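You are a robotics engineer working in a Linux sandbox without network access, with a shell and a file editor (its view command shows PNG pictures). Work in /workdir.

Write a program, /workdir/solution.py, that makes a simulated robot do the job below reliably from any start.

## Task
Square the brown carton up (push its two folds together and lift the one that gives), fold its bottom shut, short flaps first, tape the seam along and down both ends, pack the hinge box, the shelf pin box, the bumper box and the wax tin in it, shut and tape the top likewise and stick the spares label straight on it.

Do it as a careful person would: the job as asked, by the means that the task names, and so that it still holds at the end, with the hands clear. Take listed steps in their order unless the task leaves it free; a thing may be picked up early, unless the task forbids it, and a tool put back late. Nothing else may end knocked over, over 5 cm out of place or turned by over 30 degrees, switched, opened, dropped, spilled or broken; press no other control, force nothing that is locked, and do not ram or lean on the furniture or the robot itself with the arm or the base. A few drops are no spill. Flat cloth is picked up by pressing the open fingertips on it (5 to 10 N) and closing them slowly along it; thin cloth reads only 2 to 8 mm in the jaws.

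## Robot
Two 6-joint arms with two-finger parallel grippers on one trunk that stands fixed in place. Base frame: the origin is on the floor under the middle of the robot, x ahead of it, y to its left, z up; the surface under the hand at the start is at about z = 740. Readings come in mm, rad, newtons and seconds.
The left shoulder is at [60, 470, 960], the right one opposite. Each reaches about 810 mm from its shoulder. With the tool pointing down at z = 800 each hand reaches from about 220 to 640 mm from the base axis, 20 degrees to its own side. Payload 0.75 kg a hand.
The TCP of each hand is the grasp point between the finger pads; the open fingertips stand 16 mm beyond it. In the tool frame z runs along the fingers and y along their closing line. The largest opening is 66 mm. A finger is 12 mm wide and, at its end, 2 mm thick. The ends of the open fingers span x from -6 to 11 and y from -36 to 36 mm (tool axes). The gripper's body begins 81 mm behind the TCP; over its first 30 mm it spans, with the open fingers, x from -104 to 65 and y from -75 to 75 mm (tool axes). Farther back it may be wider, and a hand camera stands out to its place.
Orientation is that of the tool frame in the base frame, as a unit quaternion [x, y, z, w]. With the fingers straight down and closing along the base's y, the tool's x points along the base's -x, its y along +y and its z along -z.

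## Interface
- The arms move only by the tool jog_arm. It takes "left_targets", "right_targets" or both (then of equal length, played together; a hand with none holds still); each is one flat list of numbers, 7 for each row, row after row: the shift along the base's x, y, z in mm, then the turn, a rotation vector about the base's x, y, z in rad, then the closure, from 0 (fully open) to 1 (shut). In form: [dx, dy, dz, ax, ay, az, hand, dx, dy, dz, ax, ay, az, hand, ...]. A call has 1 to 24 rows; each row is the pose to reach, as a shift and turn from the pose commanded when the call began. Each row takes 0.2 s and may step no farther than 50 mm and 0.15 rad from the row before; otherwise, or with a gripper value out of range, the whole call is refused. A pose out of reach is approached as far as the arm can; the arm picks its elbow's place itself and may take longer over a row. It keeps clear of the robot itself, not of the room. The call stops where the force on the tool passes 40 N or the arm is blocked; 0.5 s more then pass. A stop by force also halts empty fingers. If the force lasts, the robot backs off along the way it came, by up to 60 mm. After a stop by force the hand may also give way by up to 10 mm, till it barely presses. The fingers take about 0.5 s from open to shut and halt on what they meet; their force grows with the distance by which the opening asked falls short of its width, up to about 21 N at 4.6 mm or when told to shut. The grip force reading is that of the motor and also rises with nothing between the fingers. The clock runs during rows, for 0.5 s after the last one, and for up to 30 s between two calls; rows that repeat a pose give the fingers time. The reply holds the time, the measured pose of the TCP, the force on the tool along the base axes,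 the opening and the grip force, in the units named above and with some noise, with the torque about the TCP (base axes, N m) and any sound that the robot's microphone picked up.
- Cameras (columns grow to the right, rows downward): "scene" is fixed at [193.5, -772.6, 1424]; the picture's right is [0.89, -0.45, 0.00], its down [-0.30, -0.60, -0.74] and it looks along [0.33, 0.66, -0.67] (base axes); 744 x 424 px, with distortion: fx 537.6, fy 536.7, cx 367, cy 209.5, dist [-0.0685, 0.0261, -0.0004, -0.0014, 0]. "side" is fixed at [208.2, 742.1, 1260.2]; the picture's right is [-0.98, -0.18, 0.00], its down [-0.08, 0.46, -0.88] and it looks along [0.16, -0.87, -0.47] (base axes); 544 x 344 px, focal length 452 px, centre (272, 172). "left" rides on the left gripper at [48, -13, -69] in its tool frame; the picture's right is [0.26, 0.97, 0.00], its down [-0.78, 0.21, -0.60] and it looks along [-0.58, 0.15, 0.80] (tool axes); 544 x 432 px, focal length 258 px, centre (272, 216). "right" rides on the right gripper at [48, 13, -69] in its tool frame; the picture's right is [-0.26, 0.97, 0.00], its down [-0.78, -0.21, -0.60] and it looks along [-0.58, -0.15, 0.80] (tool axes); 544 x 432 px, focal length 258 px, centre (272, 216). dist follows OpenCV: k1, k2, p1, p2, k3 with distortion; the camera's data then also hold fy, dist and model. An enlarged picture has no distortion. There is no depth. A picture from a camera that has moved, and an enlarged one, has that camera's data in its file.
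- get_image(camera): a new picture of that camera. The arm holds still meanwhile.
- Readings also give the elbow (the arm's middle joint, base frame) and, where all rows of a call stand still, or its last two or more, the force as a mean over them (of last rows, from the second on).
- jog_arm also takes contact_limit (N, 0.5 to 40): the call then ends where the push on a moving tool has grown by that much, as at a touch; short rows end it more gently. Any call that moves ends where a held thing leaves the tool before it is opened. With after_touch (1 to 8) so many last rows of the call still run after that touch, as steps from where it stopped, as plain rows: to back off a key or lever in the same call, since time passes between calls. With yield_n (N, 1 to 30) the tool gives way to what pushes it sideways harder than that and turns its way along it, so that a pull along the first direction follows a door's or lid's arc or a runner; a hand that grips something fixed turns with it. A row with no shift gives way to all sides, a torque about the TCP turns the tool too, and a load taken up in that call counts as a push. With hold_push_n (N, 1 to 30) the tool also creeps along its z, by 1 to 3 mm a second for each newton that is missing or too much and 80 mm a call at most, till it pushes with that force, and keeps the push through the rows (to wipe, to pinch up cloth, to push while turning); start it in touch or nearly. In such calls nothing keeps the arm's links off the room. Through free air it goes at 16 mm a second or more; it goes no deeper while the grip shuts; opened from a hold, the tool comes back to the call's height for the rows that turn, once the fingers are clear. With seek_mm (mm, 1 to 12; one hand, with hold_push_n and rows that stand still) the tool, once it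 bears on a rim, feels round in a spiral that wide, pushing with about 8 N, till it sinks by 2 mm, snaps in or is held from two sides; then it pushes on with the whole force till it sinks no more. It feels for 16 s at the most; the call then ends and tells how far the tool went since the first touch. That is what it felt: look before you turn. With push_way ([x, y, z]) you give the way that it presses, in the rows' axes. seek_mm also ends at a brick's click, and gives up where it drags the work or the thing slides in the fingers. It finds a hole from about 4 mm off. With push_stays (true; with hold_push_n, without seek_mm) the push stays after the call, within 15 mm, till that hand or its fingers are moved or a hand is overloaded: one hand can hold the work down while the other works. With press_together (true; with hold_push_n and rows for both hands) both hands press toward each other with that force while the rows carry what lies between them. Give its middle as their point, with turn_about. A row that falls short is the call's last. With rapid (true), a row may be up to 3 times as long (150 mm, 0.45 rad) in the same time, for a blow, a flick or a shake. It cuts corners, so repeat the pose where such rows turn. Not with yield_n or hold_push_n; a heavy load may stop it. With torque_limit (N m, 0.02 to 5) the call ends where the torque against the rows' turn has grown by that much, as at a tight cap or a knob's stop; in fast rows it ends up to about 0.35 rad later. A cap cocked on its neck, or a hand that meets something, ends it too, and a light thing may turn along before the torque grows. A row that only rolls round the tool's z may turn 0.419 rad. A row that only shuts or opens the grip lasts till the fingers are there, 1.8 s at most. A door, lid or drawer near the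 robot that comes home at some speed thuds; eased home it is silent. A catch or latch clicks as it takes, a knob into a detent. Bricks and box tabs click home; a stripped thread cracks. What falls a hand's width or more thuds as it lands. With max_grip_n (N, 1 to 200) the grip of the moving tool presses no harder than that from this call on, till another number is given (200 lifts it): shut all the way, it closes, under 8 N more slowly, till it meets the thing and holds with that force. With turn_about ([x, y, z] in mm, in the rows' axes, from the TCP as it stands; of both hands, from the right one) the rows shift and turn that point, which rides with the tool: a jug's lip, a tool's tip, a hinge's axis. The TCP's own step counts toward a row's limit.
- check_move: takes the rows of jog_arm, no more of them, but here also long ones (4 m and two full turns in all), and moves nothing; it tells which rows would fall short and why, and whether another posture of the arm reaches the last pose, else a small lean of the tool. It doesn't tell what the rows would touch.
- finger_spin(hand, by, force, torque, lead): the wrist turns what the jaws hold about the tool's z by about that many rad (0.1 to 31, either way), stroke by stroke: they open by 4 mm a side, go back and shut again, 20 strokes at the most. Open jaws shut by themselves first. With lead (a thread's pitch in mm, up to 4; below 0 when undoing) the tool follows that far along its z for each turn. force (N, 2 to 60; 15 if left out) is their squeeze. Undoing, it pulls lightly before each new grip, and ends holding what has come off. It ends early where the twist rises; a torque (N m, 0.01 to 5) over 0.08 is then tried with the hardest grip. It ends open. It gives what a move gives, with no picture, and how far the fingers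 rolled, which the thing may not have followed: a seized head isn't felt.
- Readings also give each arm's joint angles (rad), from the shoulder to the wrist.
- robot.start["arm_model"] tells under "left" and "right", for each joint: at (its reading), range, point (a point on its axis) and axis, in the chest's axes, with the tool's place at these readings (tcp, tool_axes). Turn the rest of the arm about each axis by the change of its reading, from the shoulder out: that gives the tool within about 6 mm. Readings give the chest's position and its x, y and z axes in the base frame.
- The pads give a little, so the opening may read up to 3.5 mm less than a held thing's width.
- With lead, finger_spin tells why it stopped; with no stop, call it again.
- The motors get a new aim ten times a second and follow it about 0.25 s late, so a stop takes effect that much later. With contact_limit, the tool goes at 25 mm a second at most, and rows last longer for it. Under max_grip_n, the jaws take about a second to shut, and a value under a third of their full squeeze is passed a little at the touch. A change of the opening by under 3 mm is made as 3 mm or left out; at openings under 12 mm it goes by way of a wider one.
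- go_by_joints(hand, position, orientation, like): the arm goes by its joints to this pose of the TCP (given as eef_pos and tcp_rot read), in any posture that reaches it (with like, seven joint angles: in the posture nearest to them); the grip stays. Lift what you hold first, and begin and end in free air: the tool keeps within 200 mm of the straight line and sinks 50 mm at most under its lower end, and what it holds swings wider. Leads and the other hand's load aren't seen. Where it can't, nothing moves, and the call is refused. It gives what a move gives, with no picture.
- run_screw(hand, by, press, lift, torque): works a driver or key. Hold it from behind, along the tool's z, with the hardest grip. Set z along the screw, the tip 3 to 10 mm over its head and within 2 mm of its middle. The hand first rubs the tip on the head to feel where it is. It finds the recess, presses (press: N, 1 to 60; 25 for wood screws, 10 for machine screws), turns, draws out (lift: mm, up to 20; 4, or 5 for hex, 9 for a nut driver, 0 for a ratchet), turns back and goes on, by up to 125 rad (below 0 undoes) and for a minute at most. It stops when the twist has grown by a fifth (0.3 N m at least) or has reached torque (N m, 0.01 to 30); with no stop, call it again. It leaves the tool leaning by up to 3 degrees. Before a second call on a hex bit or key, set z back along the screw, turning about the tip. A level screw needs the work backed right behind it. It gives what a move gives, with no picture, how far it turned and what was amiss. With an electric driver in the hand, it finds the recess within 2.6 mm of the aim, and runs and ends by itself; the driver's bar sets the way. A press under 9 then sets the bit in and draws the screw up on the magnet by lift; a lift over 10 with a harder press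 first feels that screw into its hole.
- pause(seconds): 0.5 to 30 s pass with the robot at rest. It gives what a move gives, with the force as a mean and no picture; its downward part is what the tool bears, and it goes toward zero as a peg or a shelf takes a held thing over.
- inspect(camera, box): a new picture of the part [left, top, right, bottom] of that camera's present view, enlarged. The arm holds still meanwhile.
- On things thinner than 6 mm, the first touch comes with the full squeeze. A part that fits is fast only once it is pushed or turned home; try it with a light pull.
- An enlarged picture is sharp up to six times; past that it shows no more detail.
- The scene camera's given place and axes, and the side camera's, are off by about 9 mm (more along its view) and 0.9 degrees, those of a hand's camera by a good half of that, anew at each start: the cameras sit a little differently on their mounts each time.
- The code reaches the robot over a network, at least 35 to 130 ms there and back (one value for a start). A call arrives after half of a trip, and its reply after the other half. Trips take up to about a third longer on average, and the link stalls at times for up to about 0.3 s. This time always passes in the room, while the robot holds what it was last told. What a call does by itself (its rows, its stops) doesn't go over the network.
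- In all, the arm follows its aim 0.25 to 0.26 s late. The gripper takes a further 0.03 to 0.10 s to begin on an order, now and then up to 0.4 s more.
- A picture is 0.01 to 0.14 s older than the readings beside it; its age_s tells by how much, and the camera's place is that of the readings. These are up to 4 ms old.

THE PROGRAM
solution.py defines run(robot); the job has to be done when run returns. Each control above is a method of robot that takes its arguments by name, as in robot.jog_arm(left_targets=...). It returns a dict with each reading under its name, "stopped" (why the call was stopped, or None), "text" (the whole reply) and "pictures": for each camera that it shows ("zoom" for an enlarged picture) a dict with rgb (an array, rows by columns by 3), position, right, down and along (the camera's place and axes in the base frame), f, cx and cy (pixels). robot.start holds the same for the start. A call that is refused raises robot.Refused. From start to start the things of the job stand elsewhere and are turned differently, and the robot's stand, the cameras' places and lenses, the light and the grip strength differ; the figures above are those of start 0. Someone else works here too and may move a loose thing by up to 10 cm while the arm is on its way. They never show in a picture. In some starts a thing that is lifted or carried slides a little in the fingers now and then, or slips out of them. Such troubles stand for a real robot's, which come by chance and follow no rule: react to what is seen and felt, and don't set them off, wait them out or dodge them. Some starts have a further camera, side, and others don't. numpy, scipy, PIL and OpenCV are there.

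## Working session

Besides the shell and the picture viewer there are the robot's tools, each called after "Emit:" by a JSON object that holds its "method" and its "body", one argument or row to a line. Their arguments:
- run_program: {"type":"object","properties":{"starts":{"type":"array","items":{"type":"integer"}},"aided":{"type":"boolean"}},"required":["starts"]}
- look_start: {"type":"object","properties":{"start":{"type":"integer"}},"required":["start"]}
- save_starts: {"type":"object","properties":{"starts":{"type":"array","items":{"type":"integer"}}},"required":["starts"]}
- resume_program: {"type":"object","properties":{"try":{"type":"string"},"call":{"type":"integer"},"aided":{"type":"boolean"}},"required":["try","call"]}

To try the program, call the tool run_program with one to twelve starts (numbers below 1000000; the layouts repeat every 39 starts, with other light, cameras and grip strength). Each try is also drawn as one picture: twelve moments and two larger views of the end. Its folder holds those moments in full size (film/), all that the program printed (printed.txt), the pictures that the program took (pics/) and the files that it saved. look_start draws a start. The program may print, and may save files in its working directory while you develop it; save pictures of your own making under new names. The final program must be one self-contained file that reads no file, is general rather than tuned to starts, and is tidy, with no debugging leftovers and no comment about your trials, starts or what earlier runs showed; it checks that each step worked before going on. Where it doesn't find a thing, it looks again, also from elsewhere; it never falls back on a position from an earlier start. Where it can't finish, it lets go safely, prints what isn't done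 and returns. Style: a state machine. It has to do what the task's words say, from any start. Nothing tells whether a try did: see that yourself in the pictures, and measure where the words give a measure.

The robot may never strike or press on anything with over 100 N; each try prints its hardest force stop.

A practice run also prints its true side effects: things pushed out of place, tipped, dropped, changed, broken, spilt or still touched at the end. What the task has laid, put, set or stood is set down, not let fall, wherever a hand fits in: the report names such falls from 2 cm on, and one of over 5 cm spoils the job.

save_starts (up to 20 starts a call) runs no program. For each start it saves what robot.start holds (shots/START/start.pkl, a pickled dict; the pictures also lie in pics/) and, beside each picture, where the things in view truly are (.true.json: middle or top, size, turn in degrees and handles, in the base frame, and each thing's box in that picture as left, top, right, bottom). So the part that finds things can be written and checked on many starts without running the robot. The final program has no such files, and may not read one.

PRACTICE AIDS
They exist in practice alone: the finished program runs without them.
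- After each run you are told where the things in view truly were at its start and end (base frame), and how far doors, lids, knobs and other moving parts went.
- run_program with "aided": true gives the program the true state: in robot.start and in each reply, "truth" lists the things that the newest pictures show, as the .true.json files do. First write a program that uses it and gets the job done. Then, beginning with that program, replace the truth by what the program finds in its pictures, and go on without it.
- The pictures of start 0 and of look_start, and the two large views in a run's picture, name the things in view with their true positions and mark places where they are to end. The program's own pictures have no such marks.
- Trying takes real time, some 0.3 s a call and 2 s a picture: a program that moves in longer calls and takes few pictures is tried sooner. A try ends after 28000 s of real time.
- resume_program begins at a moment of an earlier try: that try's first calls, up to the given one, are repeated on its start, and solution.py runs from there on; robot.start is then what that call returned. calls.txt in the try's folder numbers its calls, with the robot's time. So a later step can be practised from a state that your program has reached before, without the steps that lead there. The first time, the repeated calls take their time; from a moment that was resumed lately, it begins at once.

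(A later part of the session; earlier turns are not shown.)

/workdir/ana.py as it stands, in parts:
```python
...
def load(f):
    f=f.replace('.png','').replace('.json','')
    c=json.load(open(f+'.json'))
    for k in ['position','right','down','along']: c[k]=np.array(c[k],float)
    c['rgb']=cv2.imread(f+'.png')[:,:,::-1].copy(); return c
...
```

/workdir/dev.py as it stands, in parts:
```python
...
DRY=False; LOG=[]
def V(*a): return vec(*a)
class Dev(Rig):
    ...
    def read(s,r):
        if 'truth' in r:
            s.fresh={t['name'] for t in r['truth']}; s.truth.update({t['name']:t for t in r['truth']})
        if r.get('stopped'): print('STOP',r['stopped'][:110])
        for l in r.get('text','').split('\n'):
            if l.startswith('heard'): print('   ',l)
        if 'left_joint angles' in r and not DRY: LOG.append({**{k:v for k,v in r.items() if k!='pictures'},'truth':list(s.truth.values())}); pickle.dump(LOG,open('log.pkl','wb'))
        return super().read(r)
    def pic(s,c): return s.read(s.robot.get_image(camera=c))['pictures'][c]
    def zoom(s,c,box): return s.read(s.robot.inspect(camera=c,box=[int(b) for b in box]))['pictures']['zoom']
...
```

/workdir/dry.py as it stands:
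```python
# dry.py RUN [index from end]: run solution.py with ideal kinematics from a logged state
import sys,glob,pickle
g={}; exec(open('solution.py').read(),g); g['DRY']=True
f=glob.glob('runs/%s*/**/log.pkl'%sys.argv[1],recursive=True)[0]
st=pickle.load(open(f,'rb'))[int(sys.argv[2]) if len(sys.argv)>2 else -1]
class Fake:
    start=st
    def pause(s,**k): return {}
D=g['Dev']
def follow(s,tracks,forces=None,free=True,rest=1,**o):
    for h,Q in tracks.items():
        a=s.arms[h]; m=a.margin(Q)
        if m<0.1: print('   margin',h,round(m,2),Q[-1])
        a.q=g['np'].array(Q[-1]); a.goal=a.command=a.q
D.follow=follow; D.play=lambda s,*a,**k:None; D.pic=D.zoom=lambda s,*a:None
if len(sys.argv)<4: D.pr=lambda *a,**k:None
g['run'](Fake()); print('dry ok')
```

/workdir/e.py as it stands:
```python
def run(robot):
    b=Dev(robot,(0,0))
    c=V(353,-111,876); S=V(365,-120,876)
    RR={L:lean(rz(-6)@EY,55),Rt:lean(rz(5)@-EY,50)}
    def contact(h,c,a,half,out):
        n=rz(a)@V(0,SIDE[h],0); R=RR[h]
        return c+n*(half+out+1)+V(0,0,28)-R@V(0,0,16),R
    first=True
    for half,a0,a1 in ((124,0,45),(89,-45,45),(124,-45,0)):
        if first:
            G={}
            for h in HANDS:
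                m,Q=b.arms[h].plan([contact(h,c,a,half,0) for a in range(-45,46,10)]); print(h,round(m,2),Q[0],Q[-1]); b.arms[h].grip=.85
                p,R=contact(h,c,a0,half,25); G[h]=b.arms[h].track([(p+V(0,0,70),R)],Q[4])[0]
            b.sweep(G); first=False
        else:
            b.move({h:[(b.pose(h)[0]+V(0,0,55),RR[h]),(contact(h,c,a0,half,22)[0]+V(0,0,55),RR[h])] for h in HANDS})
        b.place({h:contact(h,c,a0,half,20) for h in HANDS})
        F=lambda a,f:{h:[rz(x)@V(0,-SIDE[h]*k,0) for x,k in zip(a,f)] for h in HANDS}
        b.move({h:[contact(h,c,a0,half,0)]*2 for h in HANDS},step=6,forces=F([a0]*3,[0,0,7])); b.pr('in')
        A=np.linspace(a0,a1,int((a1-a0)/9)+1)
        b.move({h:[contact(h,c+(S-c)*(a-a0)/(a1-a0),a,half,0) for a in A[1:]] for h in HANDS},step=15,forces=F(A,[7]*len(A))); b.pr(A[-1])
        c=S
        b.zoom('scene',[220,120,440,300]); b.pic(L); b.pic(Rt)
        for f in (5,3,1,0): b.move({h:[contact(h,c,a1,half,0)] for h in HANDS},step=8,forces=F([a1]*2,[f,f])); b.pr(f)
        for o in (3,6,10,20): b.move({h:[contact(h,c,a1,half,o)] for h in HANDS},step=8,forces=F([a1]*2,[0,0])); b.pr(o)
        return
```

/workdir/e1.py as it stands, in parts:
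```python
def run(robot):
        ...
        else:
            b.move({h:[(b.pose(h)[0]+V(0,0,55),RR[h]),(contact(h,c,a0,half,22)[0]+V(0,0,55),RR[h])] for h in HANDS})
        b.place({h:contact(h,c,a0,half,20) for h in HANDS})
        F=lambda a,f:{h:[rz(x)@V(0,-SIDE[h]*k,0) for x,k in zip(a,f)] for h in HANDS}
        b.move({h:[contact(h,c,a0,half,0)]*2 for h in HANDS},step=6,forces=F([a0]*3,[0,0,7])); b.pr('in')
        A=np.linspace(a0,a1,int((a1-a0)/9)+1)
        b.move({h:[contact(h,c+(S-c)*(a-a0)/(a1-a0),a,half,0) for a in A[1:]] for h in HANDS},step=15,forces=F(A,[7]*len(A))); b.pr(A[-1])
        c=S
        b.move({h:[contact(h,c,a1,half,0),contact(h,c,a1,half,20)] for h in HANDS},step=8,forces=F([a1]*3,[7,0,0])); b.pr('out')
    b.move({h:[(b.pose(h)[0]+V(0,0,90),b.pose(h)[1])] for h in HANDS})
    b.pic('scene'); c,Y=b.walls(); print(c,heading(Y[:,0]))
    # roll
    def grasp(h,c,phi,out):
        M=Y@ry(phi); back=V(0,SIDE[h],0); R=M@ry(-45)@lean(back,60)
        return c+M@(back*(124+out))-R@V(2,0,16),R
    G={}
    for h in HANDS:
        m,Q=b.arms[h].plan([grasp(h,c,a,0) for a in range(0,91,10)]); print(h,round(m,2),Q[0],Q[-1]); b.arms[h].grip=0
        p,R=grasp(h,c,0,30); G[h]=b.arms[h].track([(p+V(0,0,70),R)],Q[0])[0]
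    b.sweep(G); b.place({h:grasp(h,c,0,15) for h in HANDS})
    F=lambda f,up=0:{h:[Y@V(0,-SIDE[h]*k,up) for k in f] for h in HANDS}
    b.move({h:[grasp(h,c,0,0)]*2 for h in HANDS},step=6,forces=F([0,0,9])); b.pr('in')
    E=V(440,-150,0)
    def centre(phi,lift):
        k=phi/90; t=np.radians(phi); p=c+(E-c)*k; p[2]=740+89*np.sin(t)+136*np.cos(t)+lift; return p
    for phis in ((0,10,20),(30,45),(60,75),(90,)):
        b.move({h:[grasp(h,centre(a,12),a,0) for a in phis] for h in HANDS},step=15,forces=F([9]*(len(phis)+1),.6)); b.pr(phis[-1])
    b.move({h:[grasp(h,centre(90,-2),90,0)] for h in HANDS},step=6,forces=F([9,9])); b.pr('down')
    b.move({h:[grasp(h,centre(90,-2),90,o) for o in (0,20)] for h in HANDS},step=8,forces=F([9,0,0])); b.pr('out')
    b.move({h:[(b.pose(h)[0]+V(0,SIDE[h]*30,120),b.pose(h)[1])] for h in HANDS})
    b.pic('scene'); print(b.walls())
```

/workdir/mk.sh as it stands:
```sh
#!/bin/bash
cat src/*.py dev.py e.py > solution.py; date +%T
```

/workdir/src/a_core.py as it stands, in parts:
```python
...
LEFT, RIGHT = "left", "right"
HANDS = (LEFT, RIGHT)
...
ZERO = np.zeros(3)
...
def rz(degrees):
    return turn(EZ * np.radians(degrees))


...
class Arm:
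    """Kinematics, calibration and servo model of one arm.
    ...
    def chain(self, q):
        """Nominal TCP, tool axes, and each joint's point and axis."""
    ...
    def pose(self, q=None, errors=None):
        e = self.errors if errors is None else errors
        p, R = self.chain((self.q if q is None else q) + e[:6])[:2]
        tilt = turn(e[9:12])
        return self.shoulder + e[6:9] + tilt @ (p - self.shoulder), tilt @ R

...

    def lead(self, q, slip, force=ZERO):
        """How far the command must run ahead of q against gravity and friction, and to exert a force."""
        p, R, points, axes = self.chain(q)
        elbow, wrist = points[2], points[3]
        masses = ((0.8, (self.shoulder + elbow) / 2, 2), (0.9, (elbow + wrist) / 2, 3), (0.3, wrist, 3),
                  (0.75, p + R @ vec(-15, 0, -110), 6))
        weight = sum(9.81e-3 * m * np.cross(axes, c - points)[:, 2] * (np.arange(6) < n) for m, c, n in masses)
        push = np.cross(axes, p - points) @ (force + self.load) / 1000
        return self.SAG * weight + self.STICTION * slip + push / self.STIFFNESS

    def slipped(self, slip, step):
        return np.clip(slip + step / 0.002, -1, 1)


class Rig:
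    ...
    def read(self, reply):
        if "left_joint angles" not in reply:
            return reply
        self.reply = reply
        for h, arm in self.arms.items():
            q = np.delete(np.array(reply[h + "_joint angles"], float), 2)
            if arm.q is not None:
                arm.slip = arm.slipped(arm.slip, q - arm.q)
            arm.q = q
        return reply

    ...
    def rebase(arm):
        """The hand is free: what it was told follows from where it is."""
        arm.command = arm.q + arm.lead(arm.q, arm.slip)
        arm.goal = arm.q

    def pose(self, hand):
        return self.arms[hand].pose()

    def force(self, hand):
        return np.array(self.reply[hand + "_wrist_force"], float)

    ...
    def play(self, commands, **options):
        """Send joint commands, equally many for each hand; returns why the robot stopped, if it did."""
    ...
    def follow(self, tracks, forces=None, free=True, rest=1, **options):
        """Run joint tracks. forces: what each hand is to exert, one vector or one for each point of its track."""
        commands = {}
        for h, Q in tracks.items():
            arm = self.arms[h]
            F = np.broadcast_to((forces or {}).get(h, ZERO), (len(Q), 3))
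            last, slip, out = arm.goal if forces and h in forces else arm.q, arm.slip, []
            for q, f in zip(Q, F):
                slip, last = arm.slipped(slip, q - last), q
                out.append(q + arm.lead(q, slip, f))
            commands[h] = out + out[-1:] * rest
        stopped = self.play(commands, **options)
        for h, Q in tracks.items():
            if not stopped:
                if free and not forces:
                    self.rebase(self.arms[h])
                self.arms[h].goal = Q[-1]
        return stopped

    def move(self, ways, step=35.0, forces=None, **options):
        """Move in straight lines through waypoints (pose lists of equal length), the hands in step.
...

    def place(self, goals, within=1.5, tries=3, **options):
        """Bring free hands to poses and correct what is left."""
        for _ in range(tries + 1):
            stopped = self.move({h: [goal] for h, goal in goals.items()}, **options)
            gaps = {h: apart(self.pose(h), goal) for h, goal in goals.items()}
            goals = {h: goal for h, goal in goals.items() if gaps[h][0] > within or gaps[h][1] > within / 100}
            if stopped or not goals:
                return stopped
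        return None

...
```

View /workdir/v/a.png

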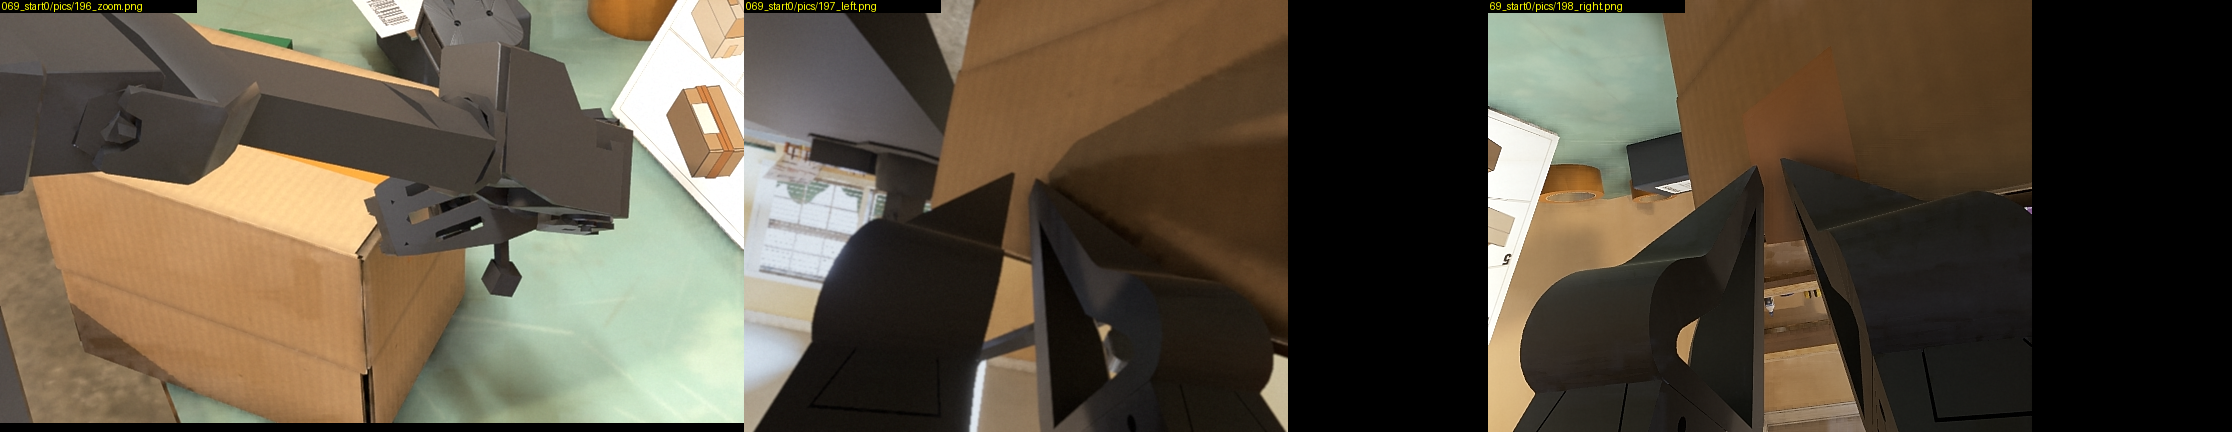

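```bash
cd /workdir && python3 - <<'EOF'
s=open('e1.py').read()
s=s.replace("b.arms[h].grip=.85","b.arms[h].grip=1").replace("half,22","half,32").replace("half,25","half,32").replace("a0,half,20)","a0,half,30)")
s=s.replace("b.move({h:[contact(h,c,a1,half,0),contact(h,c,a1,half,20)] for h in HANDS},step=8,forces=F([a1]*3,[7,0,0]))","b.move({h:[contact(h,c,a1,half,o) for o in (0,0,0,0,3,8,25)] for h in HANDS},step=6,forces=F([a1]*8,[7,5,3,1,0,0,0,0]))")
s=s.replace("b.move({h:[contact(h,c,a0,half,0)]*2 for h in HANDS},step=6,forces=F([a0]*3,[0,0,7]))","b.move({h:[contact(h,c,a0,half,0)]*4 for h in HANDS},step=6,forces=F([a0]*5,[0,0,2,4,6]))").replace("[7]*len(A)","[6]*len(A)").replace("[7,5,3,1","[6,4.5,3,1.5")
s=s.replace("b.move({h:[grasp(h,c,0,0)]*2 for h in HANDS},step=6,forces=F([0,0,9]))","b.move({h:[grasp(h,c,0,0)]*4 for h in HANDS},step=6,forces=F([0,0,3,6,9]))")
s=s.replace("for o in (0,20)] for h in HANDS},step=8,forces=F([9,0,0]))","for o in (0,0,0,0,3,8,25)] for h in HANDS},step=6,forces=F([9,6.5,4,2,0,0,0,0]))")
open('e.py','w').write(s)
EOF
./mk.sh; python3 dry.py 067 | tail -1
```

```text
08:59:39
dry ok
```

Emit:
{"method": "resume_program", "body": {
  "try": "067_start0",
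  "call": 141,
  "aided": true
}}

```text
start 0: the program crashed; ended at 315 s after 27 calls; force stops 2, the hardest at 45 N; side effects: none; picture: runs/070_start0/film.png
truly, at the start (base frame, mm): brown carton middle [460.0, -98.0, 742.0], turned -90.0 degrees; hinge box middle [367.0, 90.0, 760.0], turned -70.0 degrees; brown carton inside top [415.0, -98.0, 828.0], turned -90.0 degrees; shelf pin box middle [328.0, 222.0, 755.0], turned 138.0 degrees; bumper box middle [453.0, 215.0, 752.0], turned 140.0 degrees; wax tin middle [465.0, 92.0, 757.0], turned -99.0 degrees; spares label middle [605.0, 142.0, 815.0], turned -90.0 degrees; brown carton back bottom flap middle [366.0, -268.0, 752.0], turned to 0.0 degrees (shut 90.0, open 0.0); brown carton front bottom flap middle [366.0, -98.0, 742.0], turned to 0.0 degrees (shut 90.0, open 0.0); brown carton back wall middle [460.0, -268.0, 752.0], turned to 178.0 degrees (shut 90.0, open 0.0); brown carton left bottom flap middle [370.0, -63.0, 749.0], turned to 0.0 degrees (shut 90.0, open 0.0); brown carton right bottom flap middle [370.0, -303.0, 745.0], turned to -0.0 degrees (shut 90.0, open 0.0); brown carton left wall middle [460.0, -63.0, 749.0], turned to 2.0 degrees (shut 90.0, open 0.0); brown carton right wall middle [460.0, -303.0, 745.0], turned to 2.0 degrees (shut 90.0, open 0.0); brown carton back top flap middle [554.0, -268.0, 752.0], turned to 0.0 degrees (shut 90.0, open 0.0); brown carton front top flap middle [554.0, -98.0, 742.0], turned to 0.0 degrees (shut 90.0, open 0.0)
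truly, at the end (base frame, mm): brown carton middle [297.0, -164.0, 876.0], turned -7.0 degrees; hinge box middle [315.0, 102.0, 760.0], turned -115.0 degrees; brown carton inside top [307.0, -78.0, 921.0], turned -7.0 degrees; shelf pin box middle [328.0, 222.0, 755.0], turned 138.0 degrees; bumper box middle [453.0, 215.0, 752.0], turned 140.0 degrees; wax tin middle [465.0, 92.0, 757.0], turned -99.0 degrees; spares label middle [605.0, 142.0, 815.0], turned -90.0 degrees; brown carton back bottom flap middle [307.0, -34.0, 927.0], turned to 90.3 degrees (shut 90.0, open 0.0); brown carton right bottom flap middle [382.0, -89.0, 919.0], turned to 96.0 degrees (shut 90.0, open 0.0); brown carton back wall middle [312.0, 9.0, 876.0], turned to 88.1 degrees (shut 90.0, open 0.0); brown carton front bottom flap middle [302.0, -121.0, 927.0], turned to 90.4 degrees (shut 90.0, open 0.0); brown carton right wall middle [425.0, -93.0, 876.0], turned to 91.9 degrees (shut 90.0, open 0.0); brown carton left bottom flap middle [226.0, -67.0, 922.0], turned to 91.2 degrees (shut 90.0, open 0.0); brown carton front top flap middle [297.0, -163.0, 783.0], turned to 1.6 degrees (shut 90.0, open 0.0); brown carton back top flap middle [312.0, 8.0, 783.0], turned to 0.3 degrees (shut 90.0, open 0.0); brown carton left wall middle [183.0, -63.0, 876.0], turned to 91.9 degrees (shut 90.0, open 0.0)
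truly, parts that move: brown carton back bottom flap turns from 90 (shut) to 0 (open) degrees: 0 at the start, 0 to 90.3 on the way, 90.3 at the end; brown carton front bottom flap turns from 90 (shut) to 0 (open) degrees: 0 at the start, 0 to 90.4 on the way, 90.4 at the end; brown carton back wall turns from 90 (shut) to 0 (open) degrees: 178 at the start, 88.1 to 178 on the way, 88.1 at the end; brown carton left bottom flap turns from 90 (shut) to 0 (open) degrees: 0 at the start, 0 to 91.7 on the way, 91.2 at the end; brown carton right bottom flap turns from 90 (shut) to 0 (open) degrees: -0 at the start, -0 to 96.8 on the way, 96 at the end; brown carton left wall turns from 90 (shut) to 0 (open) degrees: 2 at the start, 2 to 92 on the way, 91.9 at the end; brown carton right wall turns from 90 (shut) to 0 (open) degrees: 2 at the start, 2 to 91.9 on the way, 91.9 at the end; brown carton back top flap turns from 90 (shut) to 0 (open) degrees: 0 at the start, -6.7 to 1.3 on the way, 0.3 at the end
left 0.49 [ 0.7  0.7  1.3 -2.  -0.9  1.4] [ 0.9  0.3  1.9 -1.6 -0.6  1.1]
right 0.53 [ 0.4 -0.1  2.5  1.3  0.9 -2.2] [ 0.2  0.4  1.8  1.1  1.1 -2. ]
in l[347, 28, 898] F[-5, 11, 0] r[355, -248, 915] F[-3, -8, 0] C[266, -113, 876] y-90 t90 bBf=90 fBf=90 lBf=92 lw=92 rBf=97 
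45.0 l[276, -14, 897] F[-6, 9, 2] r[454, -219, 916] F[-2, -6, 0] C[321, -152, 878] y-50 t90 bBf=90 fBf=90 lBf=92 lw=92 rBf=97 
out l[255, 0, 898] F[4, -4, -2] r[473, -238, 915] F[-7, 0, 1] C[320, -153, 876] y-50 t90 bBf=90 fBf=90 lBf=92 lw=92 rBf=97 
STOP stopped in row 2 (left hand): the force on the tool passed its limit at 43 N (the readings are from after the 
in l[402, -68, 945] F[2, -2, 8] r[309, -195, 918] F[-3, -2, 0] C[345, -160, 876] y-55 t90 bBf=90 fBf=90 lBf=92 lw=92 rBf=97 
45.0 l[323, -43, 945] F[0, 4, 6] r[418, -183, 917] F[-7, -4, 0] C[383, -160, 876] y-16 t90 bBf=90 fBf=90 ftf=3 lBf=92 lw=92 rBf=97 
out l[289, -32, 947] F[3, -4, 7] r[450, -214, 919] F[-6, 0, 1] C[357, -151, 896] y-16 t90 bBf=90 fBf=90 ftf=2 lBf=92 lw=92 rBf=97 
STOP stopped in row 2 (left hand): the force on the tool passed its limit at 45 N (the readings are from after the 
in l[443, -35, 945] F[7, -3, 10] r[284, -221, 917] F[-2, -1, -1] C[334, -193, 876] y-18 t90 bBf=90 btf=-7 fBf=90 ftf=2 lBf=91 lw=92 rBf=96 
0.0 l[376, 14, 946] F[8, -2, 6] r[362, -248, 917] F[-4, -1, 0] C[296, -159, 876] y-8 t90 bBf=90 fBf=90 lBf=91 rBf=96 rw=92 
out l[377, 41, 944] F[5, -3, 7] r[368, -283, 916] F[6, 2, -2] C[298, -138, 900] y-7 t98 bBf=90 fBf=90 lBf=91 rBf=96 rw=92 
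[304. -78. 876.] 82.93327028359892
left -0.03 [ 1.7  1.2  0.7  2.1 -1.9 -2.1] [ 1.7  0.6  1.7  1.6 -1.1 -0.1]
Traceback (most recent call last):
  File "solution.py", line 418, in run
    m,Q=b.arms[h].plan([grasp(h,c,a,0) for a in range(0,91,10)]); print(h,round(m,2),Q[0],Q[-1]); b.arms[h].grip=0
                                                                                     ~^^^
TypeError: 'NoneType' object is not subscriptable
```

```bash
cd /workdir && cat > lg.py <<'EOF'
# lg.py RUN hand [from to]: calibrated poses of a run's replies
import sys,glob,pickle
exec(open('src/a_core.py').read())
np.set_printoptions(precision=3,suppress=True,linewidth=200)
R=pickle.load(open(glob.glob('runs/%s*/**/log.pkl'%sys.argv[1],recursive=True)[0],'rb')); h=sys.argv[2]
a=Arm(h); a.errors=pickle.load(open('cal/0.pkl','rb'))[h]
for i,r in list(enumerate(R))[int(sys.argv[3]):int(sys.argv[4])]:
    q=np.delete(r[h+'_joint angles'],2); print(i,r['clock'],a.pose(q)[0].round(),q,r[h+'_wrist_force'],r[h+'_opening'],(r['stopped'] or '')[:40])
EOF
python3 lg.py 070 left 0 12; python3 lg.py 069 left 0 9; python3 lg.py 068 left 0 9; cat runs/070_start0/calls.txt | sed -n 141,150p
```

```text
0 261.5 [353.   2. 996.] [ 0.798  0.295  1.665  1.059  0.686 -1.471] [3.6, -2.7, -1.8] 65.5 
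1 263.9 [489.  91. 988.] [ 0.735  0.267  1.735 -0.241  0.209 -0.243] [5.9, -5.2, 0.0] 0.0 
2 264.9 [ 498.   52. 1057.] [ 0.733  0.262  1.749 -0.232 -0.213 -0.248] [0.2, -3.1, -1.1] 0.0 
3 270.3 [ 412.   22. 1047.] [ 0.686  0.25   1.785 -1.368 -0.658  0.831] [4.8, -4.8, -2.5] 0.0 
4 273.4 [355.  57. 987.] [ 0.66   0.239  1.813 -1.923 -0.885  1.356] [4.1, -3.0, -1.7] 0.0 
5 274.8 [357.  57. 913.] [ 0.661  0.37   1.892 -1.751 -0.806  1.103] [0.5, 0.5, 1.6] 0.0 
6 275.8 [350.  55. 911.] [ 0.672  0.368  1.901 -1.747 -0.806  1.093] [5.7, -4.1, -2.6] 0.0 
7 276.7 [355.  57. 917.] [ 0.663  0.361  1.895 -1.749 -0.81   1.093] [-0.9, 0.0, -4.5] 0.0 
8 277.8 [356.  56. 917.] [ 0.663  0.361  1.895 -1.742 -0.805  1.086] [-0.5, 0.7, 1.7] 0.0 
9 280.2 [347.  28. 898.] [ 0.73   0.438  1.82  -1.77  -0.771  1.166] [-4.9, 10.8, 0.4] 0.0 
10 283.0 [276. -14. 897.] [ 0.932  0.4    1.897 -1.623 -0.606  1.157] [-5.7, 8.6, 1.5] 0.0 
11 285.6 [255.  -0. 898.] [ 0.953  0.342  1.993 -1.56  -0.593  1.1  ] [4.2, -4.2, -1.5] 0.0 
0 261.5 [353.   2. 996.] [ 0.798  0.295  1.665  1.059  0.686 -1.471] [3.6, -2.7, -1.8] 65.5 
1 263.9 [489.  87. 988.] [ 0.74   0.274  1.726 -0.243  0.208 -0.236] [5.8, -5.1, 0.1] 10.1 
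2 264.9 [ 497.   49. 1057.] [ 0.738  0.267  1.742 -0.216 -0.213 -0.258] [-0.8, -2.1, -1.1] 10.1 
3 270.4 [ 411.   16. 1048.] [ 0.696  0.26   1.77  -1.361 -0.656  0.834] [4.7, -4.8, -2.6] 10.1 
4 273.5 [355.  50. 987.] [ 0.674  0.251  1.792 -1.932 -0.878  1.381] [3.3, -2.6, -2.2] 10.1 
5 274.9 [356.  47. 912.] [ 0.681  0.389  1.866 -1.742 -0.798  1.11 ] [1.5, -0.1, 2.2] 10.1 
6 275.9 [353.  48. 913.] [ 0.684  0.382  1.871 -1.756 -0.796  1.114] [4.9, -3.4, -3.5] 10.1 
7 277.6 [354.  28. 914.] [ 0.721  0.412  1.813 -1.77  -0.768  1.161] [-3.4, 11.8, 0.3] 9.7 
8 280.4 [276. -17. 912.] [ 0.937  0.372  1.894 -1.632 -0.6    1.162] [-10.6, 12.4, 0.4] 8.4 
0 261.5 [353.   2. 996.] [ 0.798  0.295  1.665  1.059  0.686 -1.471] [3.6, -2.7, -1.8] 65.5 
1 263.9 [489.  87. 988.] [ 0.74   0.274  1.726 -0.243  0.208 -0.236] [5.8, -5.1, 0.1] 10.1 
2 264.9 [ 497.   49. 1057.] [ 0.738  0.267  1.742 -0.216 -0.213 -0.258] [-0.8, -2.1, -1.1] 10.1 
3 270.6 [ 410.   16. 1047.] [ 0.696  0.26   1.773 -1.361 -0.658  0.833] [4.2, -4.3, -3.0] 10.1 
4 273.7 [356.  49. 988.] [ 0.675  0.251  1.792 -1.925 -0.874  1.374] [4.2, -3.1, -1.5] 10.1 
5 275.1 [356.  48. 912.] [ 0.682  0.384  1.869 -1.752 -0.791  1.117] [1.5, -0.1, 2.2] 10.1 
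6 276.1 [352.  47. 913.] [ 0.684  0.384  1.869 -1.751 -0.806  1.112] [0.7, -0.6, 1.0] 10.1 
7 277.0 [355.  47. 912.] [ 0.684  0.384  1.869 -1.752 -0.791  1.122] [1.7, -1.5, -1.1] 10.1 
8 278.8 [357.  29. 918.] [ 0.717  0.405  1.812 -1.768 -0.768  1.155] [-2.8, 12.0, 0.2] 9.9 
141 261.5 s jog_arm
142 263.9 s jog_arm
143 264.9 s jog_arm
144 270.3 s jog_arm
145 273.4 s jog_arm
146 274.8 s jog_arm
147 275.8 s jog_arm
148 276.7 s jog_arm
149 277.8 s jog_arm
150 280.2 s jog_arm
```

```bash
cd /workdir && cat > t.py <<'EOF'
import sys,glob,pickle
exec(open('src/a_core.py').read())
np.set_printoptions(precision=2,suppress=True,linewidth=200)
for run,h,n in (('070',LEFT,13),('070',RIGHT,13),('067',RIGHT,25)):
    R=pickle.load(open(glob.glob('runs/%s*/**/log.pkl'%run,recursive=True)[0],'rb')); a=Arm(h); last=None
    for i,r in enumerate(R[:n]):
        q=np.delete(r[h+'_joint angles'],2); p,_,P,A=a.chain(q)
        tau=-(np.cross(A,p-P)@r[h+'_wrist_force']/1000+A@r[h+'_wrist_torque'])
        if last is not None: print(run,h[0],i,'dq',(q-last),'tau',tau,'grav',(a.lead(q,0)/(a.SAG+1e-9))[1:3])
        last=q
EOF
python3 t.py
```

```text
070 l 1 dq [-0.06 -0.03  0.07 -1.3  -0.48  1.23] tau [-0.04 -0.37  1.78  0.04  0.79  0.02] grav [-7.76 -4.6 ]
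070 l 2 dq [-0.   -0.01  0.01  0.01 -0.42 -0.01] tau [-1.23 -1.03 -0.27  0.09 -0.17  0.01] grav [-7.78 -4.66]
070 l 3 dq [-0.05 -0.01  0.04 -1.14 -0.45  1.08] tau [ 0.55 -1.99  0.2  -0.08 -0.86  0.03] grav [-7.5  -4.45]
070 l 4 dq [-0.03 -0.01  0.03 -0.55 -0.23  0.53] tau [ 0.89 -0.91  0.72 -0.11 -0.98  0.03] grav [-7.21 -4.23]
070 l 5 dq [ 0.    0.13  0.08  0.17  0.08 -0.25] tau [ 0.36  0.76  0.52 -0.25  0.07 -0.07] grav [-7.52 -3.73]
070 l 6 dq [ 0.01 -0.    0.01  0.    0.   -0.01] tau [ 1.18 -1.01  1.23 -0.35 -1.14 -0.04] grav [-7.49 -3.71]
070 l 7 dq [-0.01 -0.01 -0.01 -0.   -0.    0.  ] tau [-0.4  -2.17 -1.62  0.58 -0.16  0.05] grav [-7.48 -3.75]
070 l 8 dq [ 0.    0.    0.    0.01  0.01 -0.01] tau [-0.05  0.81  0.32 -0.13  0.27  0.01] grav [-7.49 -3.75]
070 l 9 dq [ 0.07  0.08 -0.07 -0.03  0.03  0.08] tau [ 0.98 -0.36 -3.1   1.09  0.61  0.06] grav [-7.94 -3.76]
070 l 10 dq [ 0.2  -0.04  0.08  0.15  0.17 -0.01] tau [-1.1   0.13 -2.73  0.82  1.09  0.12] grav [-7.71 -3.74]
070 l 11 dq [ 0.02 -0.06  0.1   0.06  0.01 -0.06] tau [ 1.07 -0.48  1.29 -0.33 -0.65 -0.04] grav [-7.26 -3.63]
070 l 12 dq [-0.29  0.31 -0.79 -0.54 -0.4   0.52] tau [-1.29 -0.9  -2.33  0.56  1.5   0.01] grav [-9.85 -4.53]
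070 r 1 dq [ 0.  0. -0.  0.  0.  0.] tau [-0.28 -0.7  -0.18 -0.14  0.29 -0.04] grav [-6.3  -3.87]
070 r 2 dq [0. 0. 0. 0. 0. 0.] tau [ 0.04 -1.07 -0.48  0.01  0.24 -0.04] grav [-6.3  -3.87]
070 r 3 dq [ 0.23 -0.12  0.16  0.64  0.1  -3.14] tau [ 0.8   0.07  1.48 -0.15  0.88 -0.01] grav [-5.58 -3.98]
070 r 4 dq [ 0.12 -0.07  0.09  0.31  0.02 -1.56] tau [ 1.1  -0.46  1.17 -0.18  1.11 -0.01] grav [-4.99 -3.88]
070 r 5 dq [ 0.01  0.16  0.11  0.11 -0.15 -0.25] tau [ 0.19  0.8   0.79 -0.31 -0.21 -0.01] grav [-5.36 -3.18]
070 r 6 dq [ 0.  0.  0.  0. -0. -0.] tau [ 0.16  0.62  0.87 -0.39 -0.03 -0.03] grav [-5.35 -3.17]
070 r 7 dq [0. 0. 0. 0. 0. 0.] tau [ 0.    0.71  0.69 -0.28 -0.22  0.  ] grav [-5.35 -3.17]
070 r 8 dq [0. 0. 0. 0. 0. 0.] tau [ 0.07  0.27  0.44 -0.14 -0.05 -0.  ] grav [-5.35 -3.17]
070 r 9 dq [ 0.1   0.01 -0.02  0.04 -0.06  0.06] tau [ 1.68 -0.04 -1.32  0.98 -0.09  0.03] grav [-5.52 -3.28]
070 r 10 dq [ 0.02  0.26 -0.42 -0.07  0.07  0.16] tau [ 2.25 -0.09 -0.77  0.75  0.19 -0.01] grav [-7.64 -3.72]
070 r 11 dq [-0.05  0.04 -0.07 -0.03  0.05  0.01] tau [-1.24  0.32 -1.57  0.29 -1.2  -0.06] grav [-7.91 -3.75]
070 r 12 dq [ 0.22 -0.62  0.64  0.09 -0.17  0.08] tau [ 0.87 -0.45  1.18 -0.11  0.95  0.13] grav [-3.92 -3.83]
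067 r 1 dq [0. 0. 0. 0. 0. 0.] tau [-0.02 -1.15 -0.07 -0.04  0.42  0.02] grav [-2.94 -4.78]
067 r 2 dq [0. 0. 0. 0. 0. 0.] tau [-0.26 -1.21  0.4  -0.09  0.78  0.03] grav [-2.94 -4.78]
067 r 3 dq [-1.29  0.91  0.65  1.75  0.31 -2.12] tau [-0.42 -0.07 -0.52  0.52  0.41  0.2 ] grav [-5.36 -1.1 ]
067 r 4 dq [ 0.08  0.    0.05  0.08  0.   -0.06] tau [ 0.21 -0.18  0.41 -0.06  0.67  0.2 ] grav [-5.2  -0.95]
067 r 5 dq [ 0.    0.    0.01  0.   -0.01  0.01] tau [ 0.19 -2.06  0.14  0.07  2.04  0.34] grav [-5.16 -0.91]
067 r 6 dq [ 0.   -0.05  0.   -0.02  0.    0.04] tau [ 0.35 -1.83  0.1   0.08  2.21  0.32] grav [-5.07 -1.11]
067 r 7 dq [ 0.04 -0.04  0.03  0.04 -0.01  0.01] tau [ 1.93 -1.74  1.32 -0.62  2.37  0.46] grav [-4.9  -1.16]
067 r 8 dq [ 0.   -0.07  0.   -0.01  0.    0.06] tau [ 2.02 -1.82  1.13 -0.45  2.49  0.48] grav [-4.75 -1.43]
067 r 9 dq [ 0.   -0.08  0.   -0.01 -0.01  0.09] tau [ 1.67 -1.56  0.69 -0.07  2.26  0.5 ] grav [-4.55 -1.77]
067 r 10 dq [ 1.2  -0.66 -0.67 -1.81 -0.4   2.07] tau [ 0.12 -2.09 -4.04 -0.22 -1.59 -0.02] grav [-3.07 -4.86]
067 r 11 dq [ 0.02  0.02  0.05 -0.01 -0.06  0.04] tau [ 0.49  0.13 -0.92 -0.1  -0.59 -0.14] grav [-3.2  -4.88]
067 r 12 dq [ 0.32  0.28 -0.26 -0.25  0.11  0.38] tau [ 1.72  2.43  0.32  0.87 -1.01  0.14] grav [-5.09 -4.79]
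067 r 13 dq [-0.06  0.03 -0.47  0.12  0.39 -0.26] tau [-0.27 -2.24 -3.3  -0.52 -1.59 -0.02] grav [-4.8  -4.32]
067 r 14 dq [-0.7  -0.36  0.45  0.47 -0.19 -0.63] tau [ 0.1  -0.74  0.63  0.07  0.76  0.01] grav [-2.51 -4.57]
067 r 15 dq [ 0.  0.  0.  0. -0.  0.] tau [-0.23 -1.17 -0.08 -0.15  0.43 -0.04] grav [-2.51 -4.57]
067 r 16 dq [-0.18  0.45 -0.23 -0.12  0.53  1.87] tau [ 0.17 -1.54 -2.43  0.4  -0.84  0.06] grav [-5.34 -4.26]
067 r 17 dq [0.   0.   0.   0.01 0.01 0.81] tau [-0.13 -2.01 -3.03  0.2  -1.02  0.06] grav [-5.31 -4.21]
067 r 18 dq [-0.14  0.39  0.16  0.01 -0.57 -0.14] tau [ 0.1  -0.99 -0.46  0.18 -0.12 -0.02] grav [-7.68 -4.  ]
067 r 19 dq [-0.01  0.    0.1   0.   -0.11 -0.01] tau [-0.01  1.02  0.42  0.11 -0.04 -0.04] grav [-7.51 -3.83]
067 r 20 dq [-0.02 -0.01  0.16 -0.01 -0.15 -0.02] tau [-0.08 -0.25  1.94 -0.07  1.48 -0.04] grav [-7.1  -3.49]
067 r 21 dq [-0.02  0.03  0.11  0.01 -0.15 -0.01] tau [ 0.12  0.65  0.73  0.    0.33 -0.07] grav [-6.9  -3.11]
067 r 22 dq [-0.01  0.09  0.05  0.   -0.14 -0.02] tau [-0.44  0.73  1.18 -0.13  0.55 -0.03] grav [-6.97 -2.64]
067 r 23 dq [-0.  0.  0. -0. -0.  0.] tau [ 0.02  0.25 -0.36 -0.1  -0.25 -0.08] grav [-6.95 -2.63]
067 r 24 dq [-0.   -0.31 -0.14 -0.01  0.46  0.02] tau [ 0.22 -1.25 -0.71  0.09  0.2  -0.04] grav [-6.3  -3.86]
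```

```bash
cd /workdir && python3 - <<'EOF'
s=open('src/a_core.py').read()
s=s.replace("""            q = np.delete(np.array(reply[h + "_joint angles"], float), 2)
            if arm.q is not None:
                arm.slip = arm.slipped(arm.slip, q - arm.q)
            arm.q = q
""","""            arm.q = np.delete(np.array(reply[h + "_joint angles"], float), 2)
""")
s=s.replace("""            last, slip, out = arm.goal if forces and h in forces else arm.q, arm.slip, []
            for q, f in zip(Q, F):
                slip, last = arm.slipped(slip, q - last), q
                out.append(q + arm.lead(q, slip, f))
""","""            last, out = arm.goal if forces and h in forces else arm.q, []
            for q, f in zip(Q, F):
                arm.slip, last = np.clip(arm.slip + (q - last) / 0.002, -1, 1), q
                out.append(q + arm.lead(q, f))
""")
s=s.replace("def lead(self, q, slip, force=ZERO):","def lead(self, q, force=ZERO):").replace("self.STICTION * slip","self.STICTION * self.slip")
s=s.replace("""
    def slipped(self, slip, step):
        return np.clip(slip + step / 0.002, -1, 1)
""","")
s=s.replace("arm.lead(arm.q, arm.slip)","arm.lead(arm.q)")
s=s.replace("within=1.5, tries=3","within=2.0, tries=2")
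open('src/a_core.py','w').write(s)
s=open('dev.py').read()
s=s.replace("'truth':list(s.truth.values())}","'truth':list(s.truth.values()),'cmd':{h:(a.command,a.slip,a.load) for h,a in getattr(s,'arms',{}).items()},'sent':getattr(s,'sent',None)}")
s=s.replace("    def pic(s,c)","    def play(s,commands,**o):\n        s.sent={h:Q[-1] for h,Q in commands.items()}; r=super().play(commands,**o); s.sent=None; return r\n    def pic(s,c)")
open('dev.py','w').write(s)
EOF
./mk.sh; python3 dry.py 067 | tail -1
```

```text
09:02:46
dry ok
```

Emit:
{"method": "resume_program", "body": {
  "try": "067_start0",
  "call": 141,
  "aided": true
}}

```text
start 0: the program crashed; ended at 311 s after 24 calls; force stops 1, the hardest at 53 N; side effects: none; picture: runs/071_start0/film.png
truly, at the start (base frame, mm): brown carton middle [460.0, -98.0, 742.0], turned -90.0 degrees; hinge box middle [367.0, 90.0, 760.0], turned -70.0 degrees; brown carton inside top [415.0, -98.0, 828.0], turned -90.0 degrees; shelf pin box middle [328.0, 222.0, 755.0], turned 138.0 degrees; bumper box middle [453.0, 215.0, 752.0], turned 140.0 degrees; wax tin middle [465.0, 92.0, 757.0], turned -99.0 degrees; spares label middle [605.0, 142.0, 815.0], turned -90.0 degrees; brown carton back bottom flap middle [366.0, -268.0, 752.0], turned to 0.0 degrees (shut 90.0, open 0.0); brown carton front bottom flap middle [366.0, -98.0, 742.0], turned to 0.0 degrees (shut 90.0, open 0.0); brown carton back wall middle [460.0, -268.0, 752.0], turned to 178.0 degrees (shut 90.0, open 0.0); brown carton left bottom flap middle [370.0, -63.0, 749.0], turned to 0.0 degrees (shut 90.0, open 0.0); brown carton right bottom flap middle [370.0, -303.0, 745.0], turned to -0.0 degrees (shut 90.0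, open 0.0); brown carton left wall middle [460.0, -63.0, 749.0], turned to 2.0 degrees (shut 90.0, open 0.0); brown carton right wall middle [460.0, -303.0, 745.0], turned to 2.0 degrees (shut 90.0, open 0.0); brown carton back top flap middle [554.0, -268.0, 752.0], turned to 0.0 degrees (shut 90.0, open 0.0); brown carton front top flap middle [554.0, -98.0, 742.0], turned to 0.0 degrees (shut 90.0, open 0.0)
truly, at the end (base frame, mm): brown carton middle [345.0, -228.0, 876.0], turned -23.0 degrees; hinge box middle [356.0, 86.0, 760.0], turned -80.0 degrees; brown carton inside top [378.0, -148.0, 921.0], turned -23.0 degrees; shelf pin box middle [328.0, 222.0, 755.0], turned 138.0 degrees; bumper box middle [453.0, 215.0, 752.0], turned 140.0 degrees; wax tin middle [465.0, 92.0, 757.0], turned -99.0 degrees; spares label middle [605.0, 142.0, 815.0], turned -90.0 degrees; brown carton front bottom flap middle [361.0, -188.0, 927.0], turned to 90.4 degrees (shut 90.0, open 0.0); brown carton right bottom flap middle [448.0, -178.0, 918.0], turned to 97.2 degrees (shut 90.0, open 0.0); brown carton back bottom flap middle [390.0, -105.0, 927.0], turned to 89.8 degrees (shut 90.0, open 0.0); brown carton back wall middle [407.0, -65.0, 876.0], turned to 88.1 degrees (shut 90.0, open 0.0); brown carton left bottom flap middle [304.0, -115.0, 922.0], turned to 91.9 degrees (shut 90.0, open 0.0); brown carton right wall middle [488.0, -194.0, 876.0], turned to 91.9 degrees (shut 90.0, open 0.0); brown carton left wall middle [263.0, -99.0, 876.0], turned to 91.9 degrees (shut 90.0, open 0.0); brown carton front top flap middle [344.0, -230.0, 783.0], turned to -3.5 degrees (shut 90.0, open 0.0); brown carton back top flap middle [405.0, -70.0, 783.0], turned to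 6.4 degrees (shut 90.0, open 0.0)
truly, parts that move: brown carton back bottom flap turns from 90 (shut) to 0 (open) degrees: 0 at the start, 0 to 90.3 on the way, 89.8 at the end; brown carton front bottom flap turns from 90 (shut) to 0 (open) degrees: 0 at the start, 0 to 90.5 on the way, 90.4 at the end; brown carton back wall turns from 90 (shut) to 0 (open) degrees: 178 at the start, 88.1 to 178 on the way, 88.1 at the end; brown carton left bottom flap turns from 90 (shut) to 0 (open) degrees: 0 at the start, 0 to 92.4 on the way, 91.9 at the end; brown carton right bottom flap turns from 90 (shut) to 0 (open) degrees: -0 at the start, -0 to 97.2 on the way, 97.2 at the end; brown carton left wall turns from 90 (shut) to 0 (open) degrees: 2 at the start, 2 to 92 on the way, 91.9 at the end; brown carton right wall turns from 90 (shut) to 0 (open) degrees: 2 at the start, 2 to 91.9 on the way, 91.9 at the end; brown carton back top flap turns from 90 (shut) to 0 (open) degrees: 0 at the start, 0 to 17.7 on the way, 6.4 at the end
left 0.49 [ 0.7  0.7  1.3 -2.  -0.9  1.4] [ 0.9  0.3  1.9 -1.6 -0.6  1.1]
right 0.53 [ 0.4 -0.1  2.5  1.3  0.9 -2.2] [ 0.2  0.4  1.8  1.1  1.1 -2. ]
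in l[353, 27, 914] F[-3, 11, 0] r[355, -248, 914] F[-3, -9, 1] C[266, -113, 876] y-91 t90 bBf=90 fBf=90 lBf=92 lw=92 rBf=97 
45.0 l[286, -16, 916] F[-4, 6, 1] r[442, -204, 915] F[-5, -2, 1] C[220, -192, 870] y-69 t87 bBf=90 fBf=90 lBf=92 lw=92 rBf=97 
out l[260, 0, 913] F[4, -5, -2] r[473, -238, 917] F[-5, 0, 0] C[219, -193, 870] y-69 t87 bBf=90 fBf=90 lBf=92 lw=92 rBf=97 
STOP stopped in row 2 (right hand): the force on the tool passed its limit at 53 N (the readings are from after the
in l[399, -64, 915] F[7, -6, -3] r[313, -184, 943] F[-5, -3, 22] C[223, -193, 872] y-69 t89 bBf=90 fBf=90 lBf=92 lw=92 rBf=97 
45.0 l[327, -34, 915] F[3, 2, -2] r[428, -182, 942] F[-6, -8, 18] C[346, -243, 876] y-18 t91 bBf=90 btf=18 fBf=90 lBf=92 lw=92 rBf=97 
out l[287, -26, 915] F[4, -6, -2] r[455, -203, 945] F[-3, 1, 17] C[342, -253, 876] y-18 t90 bBf=90 fBf=90 lBf=92 lw=92 rBf=97 
in l[420, -42, 908] F[2, -1, -3] r[281, -219, 916] F[0, 0, 0] C[334, -230, 876] y-26 t90 bBf=90 btf=6 fBf=90 ftf=-4 lBf=92 lw=92 rBf=97 
0.0 l[353, 6, 911] F[6, -4, -2] r[360, -248, 917] F[-6, -1, 1] C[345, -228, 876] y-23 t90 bBf=90 btf=6 fBf=90 ftf=-4 lBf=92 lw=92 rBf=97 
out l[364, 41, 910] F[5, -5, -2] r[365, -282, 914] F[4, 2, -2] C[345, -228, 876] y-23 t90 bBf=90 btf=6 fBf=90 ftf=-4 lBf=92 lw=92 rBf=97 
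[ 375.5 -146.5  876. ] 67.1094483437517
left 0.2 [ 1.6  1.   0.9  1.9 -1.5 -2.1] [ 1.4  0.6  1.8  1.1 -0.7  0.1]
Traceback (most recent call last):
  File "solution.py", line 414, in run
    m,Q=b.arms[h].plan([grasp(h,c,a,0) for a in range(0,91,10)]); print(h,round(m,2),Q[0],Q[-1]); b.arms[h].grip=0
                                                                                     ~^^^
TypeError: 'NoneType' object is not subscriptable
```

```bash
cd /workdir && cp e.py e1.py && python3 - <<'EOF'
s=open('e1.py').read()
s=s[:s.index("        A=np.linspace(a0,a1")]+'''        def rel(t):
            if DRY: return
            w=b.truth['brown carton']; M=rz(w['yaw']+90); cc=V(*w['centre'])+M@V(87,0,0)
            print(t,cc.round(),w['yaw']+90,w['tilt'],*[(M.T@(b.pose(h)[0]+16*b.pose(h)[1][:,2]-cc)).round() for h in HANDS],*[(M.T@b.force(h)).round() for h in HANDS])
        rel(0)
        for a in range(0,45,5):
            A=[a,a+5]
            b.move({h:[contact(h,c+(S-c)*(a-a0)/(a1-a0),a,half,0) for a in A[1:]] for h in HANDS},step=15,forces=F(A,[6]*len(A))); rel(A[-1])
        b.pic('side'); b.pic(L); b.pic(Rt)
        return
'''
open('e.py','w').write(s)
EOF
./mk.sh; python3 dry.py 067 | tail -1
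```

```text
09:08:05
dry ok
```

Emit:
{"method": "resume_program", "body": {
  "try": "067_start0",
  "call": 141,
  "aided": true
}}

```text
start 0: the program ran to its end; ended at 287 s after 19 calls; force stops 0; side effects: spares right is still touched; spares left is still touched; picture: runs/072_start0/film.png
truly, at the start (base frame, mm): brown carton middle [460.0, -98.0, 742.0], turned -90.0 degrees; hinge box middle [367.0, 90.0, 760.0], turned -70.0 degrees; brown carton inside top [415.0, -98.0, 828.0], turned -90.0 degrees; shelf pin box middle [328.0, 222.0, 755.0], turned 138.0 degrees; bumper box middle [453.0, 215.0, 752.0], turned 140.0 degrees; wax tin middle [465.0, 92.0, 757.0], turned -99.0 degrees; spares label middle [605.0, 142.0, 815.0], turned -90.0 degrees; brown carton back bottom flap middle [366.0, -268.0, 752.0], turned to 0.0 degrees (shut 90.0, open 0.0); brown carton front bottom flap middle [366.0, -98.0, 742.0], turned to 0.0 degrees (shut 90.0, open 0.0); brown carton back wall middle [460.0, -268.0, 752.0], turned to 178.0 degrees (shut 90.0, open 0.0); brown carton left bottom flap middle [370.0, -63.0, 749.0], turned to 0.0 degrees (shut 90.0, open 0.0); brown carton right bottom flap middle [370.0, -303.0, 745.0], turned to -0.0 degrees (shut 90.0, open 0.0); brown carton left wall middle [460.0, -63.0, 749.0], turned to 2.0 degrees (shut 90.0, open 0.0); brown carton right wall middle [460.0, -303.0, 745.0], turned to 2.0 degrees (shut 90.0, open 0.0); brown carton back top flap middle [554.0, -268.0, 752.0], turned to 0.0 degrees (shut 90.0, open 0.0); brown carton front top flap middle [554.0, -98.0, 742.0], turned to 0.0 degrees (shut 90.0, open 0.0)
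truly, at the end (base frame, mm): brown carton middle [297.0, -178.0, 877.0], turned -50.0 degrees; hinge box middle [356.0, 86.0, 760.0], turned -80.0 degrees; shelf pin box middle [328.0, 222.0, 755.0], turned 138.0 degrees; bumper box middle [453.0, 215.0, 752.0], turned 140.0 degrees; wax tin middle [465.0, 92.0, 757.0], turned -99.0 degrees; spares label middle [605.0, 142.0, 815.0], turned -90.0 degrees; brown carton left wall middle [282.0, -26.0, 877.0], turned to 92.0 degrees (shut 90.0, open 0.0); brown carton right wall middle [440.0, -212.0, 876.0], turned to 92.0 degrees (shut 90.0, open 0.0); brown carton right bottom flap middle [411.0, -181.0, 918.0], turned to 96.8 degrees (shut 90.0, open 0.0); brown carton left bottom flap middle [311.0, -58.0, 923.0], turned to 91.5 degrees (shut 90.0, open 0.0); brown carton left top flap middle [282.0, -26.0, 787.0], turned to -0.1 degrees (shut 90.0, open 0.0); brown carton right top flap middle [440.0, -212.0, 787.0], turned to 0.0 degrees (shut 90.0, open 0.0); brown carton back bottom flap middle [392.0, -89.0, 927.0], turned to 90.3 degrees (shut 90.0, open 0.0); brown carton front bottom flap middle [330.0, -150.0, 927.0], turned to 90.4 degrees (shut 90.0, open 0.0); brown carton back wall middle [425.0, -61.0, 877.0], turned to 88.1 degrees (shut 90.0, open 0.0); brown carton back top flap middle [425.0, -61.0, 783.0], turned to 0.2 degrees (shut 90.0, open 0.0)
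truly, parts that move: brown carton back bottom flap turns from 90 (shut) to 0 (open) degrees: 0 at the start, 0 to 90.3 on the way, 90.3 at the end; brown carton front bottom flap turns from 90 (shut) to 0 (open) degrees: 0 at the start, 0 to 90.4 on the way, 90.4 at the end; brown carton back wall turns from 90 (shut) to 0 (open) degrees: 178 at the start, 88.1 to 178 on the way, 88.1 at the end; brown carton left bottom flap turns from 90 (shut) to 0 (open) degrees: 0 at the start, 0 to 91.7 on the way, 91.5 at the end; brown carton right bottom flap turns from 90 (shut) to 0 (open) degrees: -0 at the start, -0 to 96.8 on the way, 96.8 at the end; brown carton left wall turns from 90 (shut) to 0 (open) degrees: 2 at the start, 2 to 92 on the way, 92 at the end; brown carton right wall turns from 90 (shut) to 0 (open) degrees: 2 at the start, 2 to 92 on the way, 92 at the end; brown carton back top flap turns from 90 (shut) to 0 (open) degrees: 0 at the start, 0 to 0.2 on the way, 0.2 at the end
left 0.49 [ 0.7  0.7  1.3 -2.  -0.9  1.4] [ 0.9  0.3  1.9 -1.6 -0.6  1.1]
right 0.53 [ 0.4 -0.1  2.5  1.3  0.9 -2.2] [ 0.2  0.4  1.8  1.1  1.1 -2. ]
in l[353, 27, 914] F[-5, 11, 0] r[356, -249, 914] F[-4, -8, 1] C[266, -115, 876] y-90 t90 bBf=90 fBf=90 lBf=92 lw=92 rBf=97 
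0 [ 353. -115.  876.] 0.0 90 [ -2. 129.  29.] [   2. -121.   28.] [-5. 11. -0.] [-4. -8.  1.]
5 [ 354. -114.  876.] 0.0 90 [ -9. 128.  27.] [  10. -122.   26.] [ 6.  3. -2.] [-4. -7.  0.]
10 [ 356. -115.  876.] 5.0 90 [-11. 128.  26.] [  11. -121.   28.] [ 5.  2. -2.] [-5. -6. -0.]
15 [ 357. -116.  876.] 10.0 90 [ -9. 127.  26.] [  11. -123.   28.] [ 5.  2. -3.] [-6. -6. -1.]
20 [ 358. -117.  876.] 15.0 90 [-10. 128.  26.] [  12. -122.   27.] [ 3.  0. -2.] [-5. -5.  0.]
25 [ 359. -119.  876.] 21.0 90 [ -8. 128.  26.] [  11. -122.   28.] [ 4. -1. -3.] [-5. -5. -0.]
30 [ 360. -120.  876.] 26.0 90 [ -6. 127.  26.] [  11. -123.   28.] [ 2. -1. -2.] [-5. -5.  0.]
35 [ 363. -119.  876.] 31.0 90 [ -8. 127.  27.] [   9. -124.   28.] [ 1.  2. -0.] [-5. -4.  0.]
40 [ 362. -121.  877.] 35.0 90 [ -8. 127.  27.] [  14. -124.   28.] [ 1. 12.  0.] [-5. -4.  1.]
45 [ 364. -121.  877.] 40.0 90 [ -8. 127.  26.] [  13. -125.   28.] [ 1. 12.  0.] [-5. -3.  0.]
```

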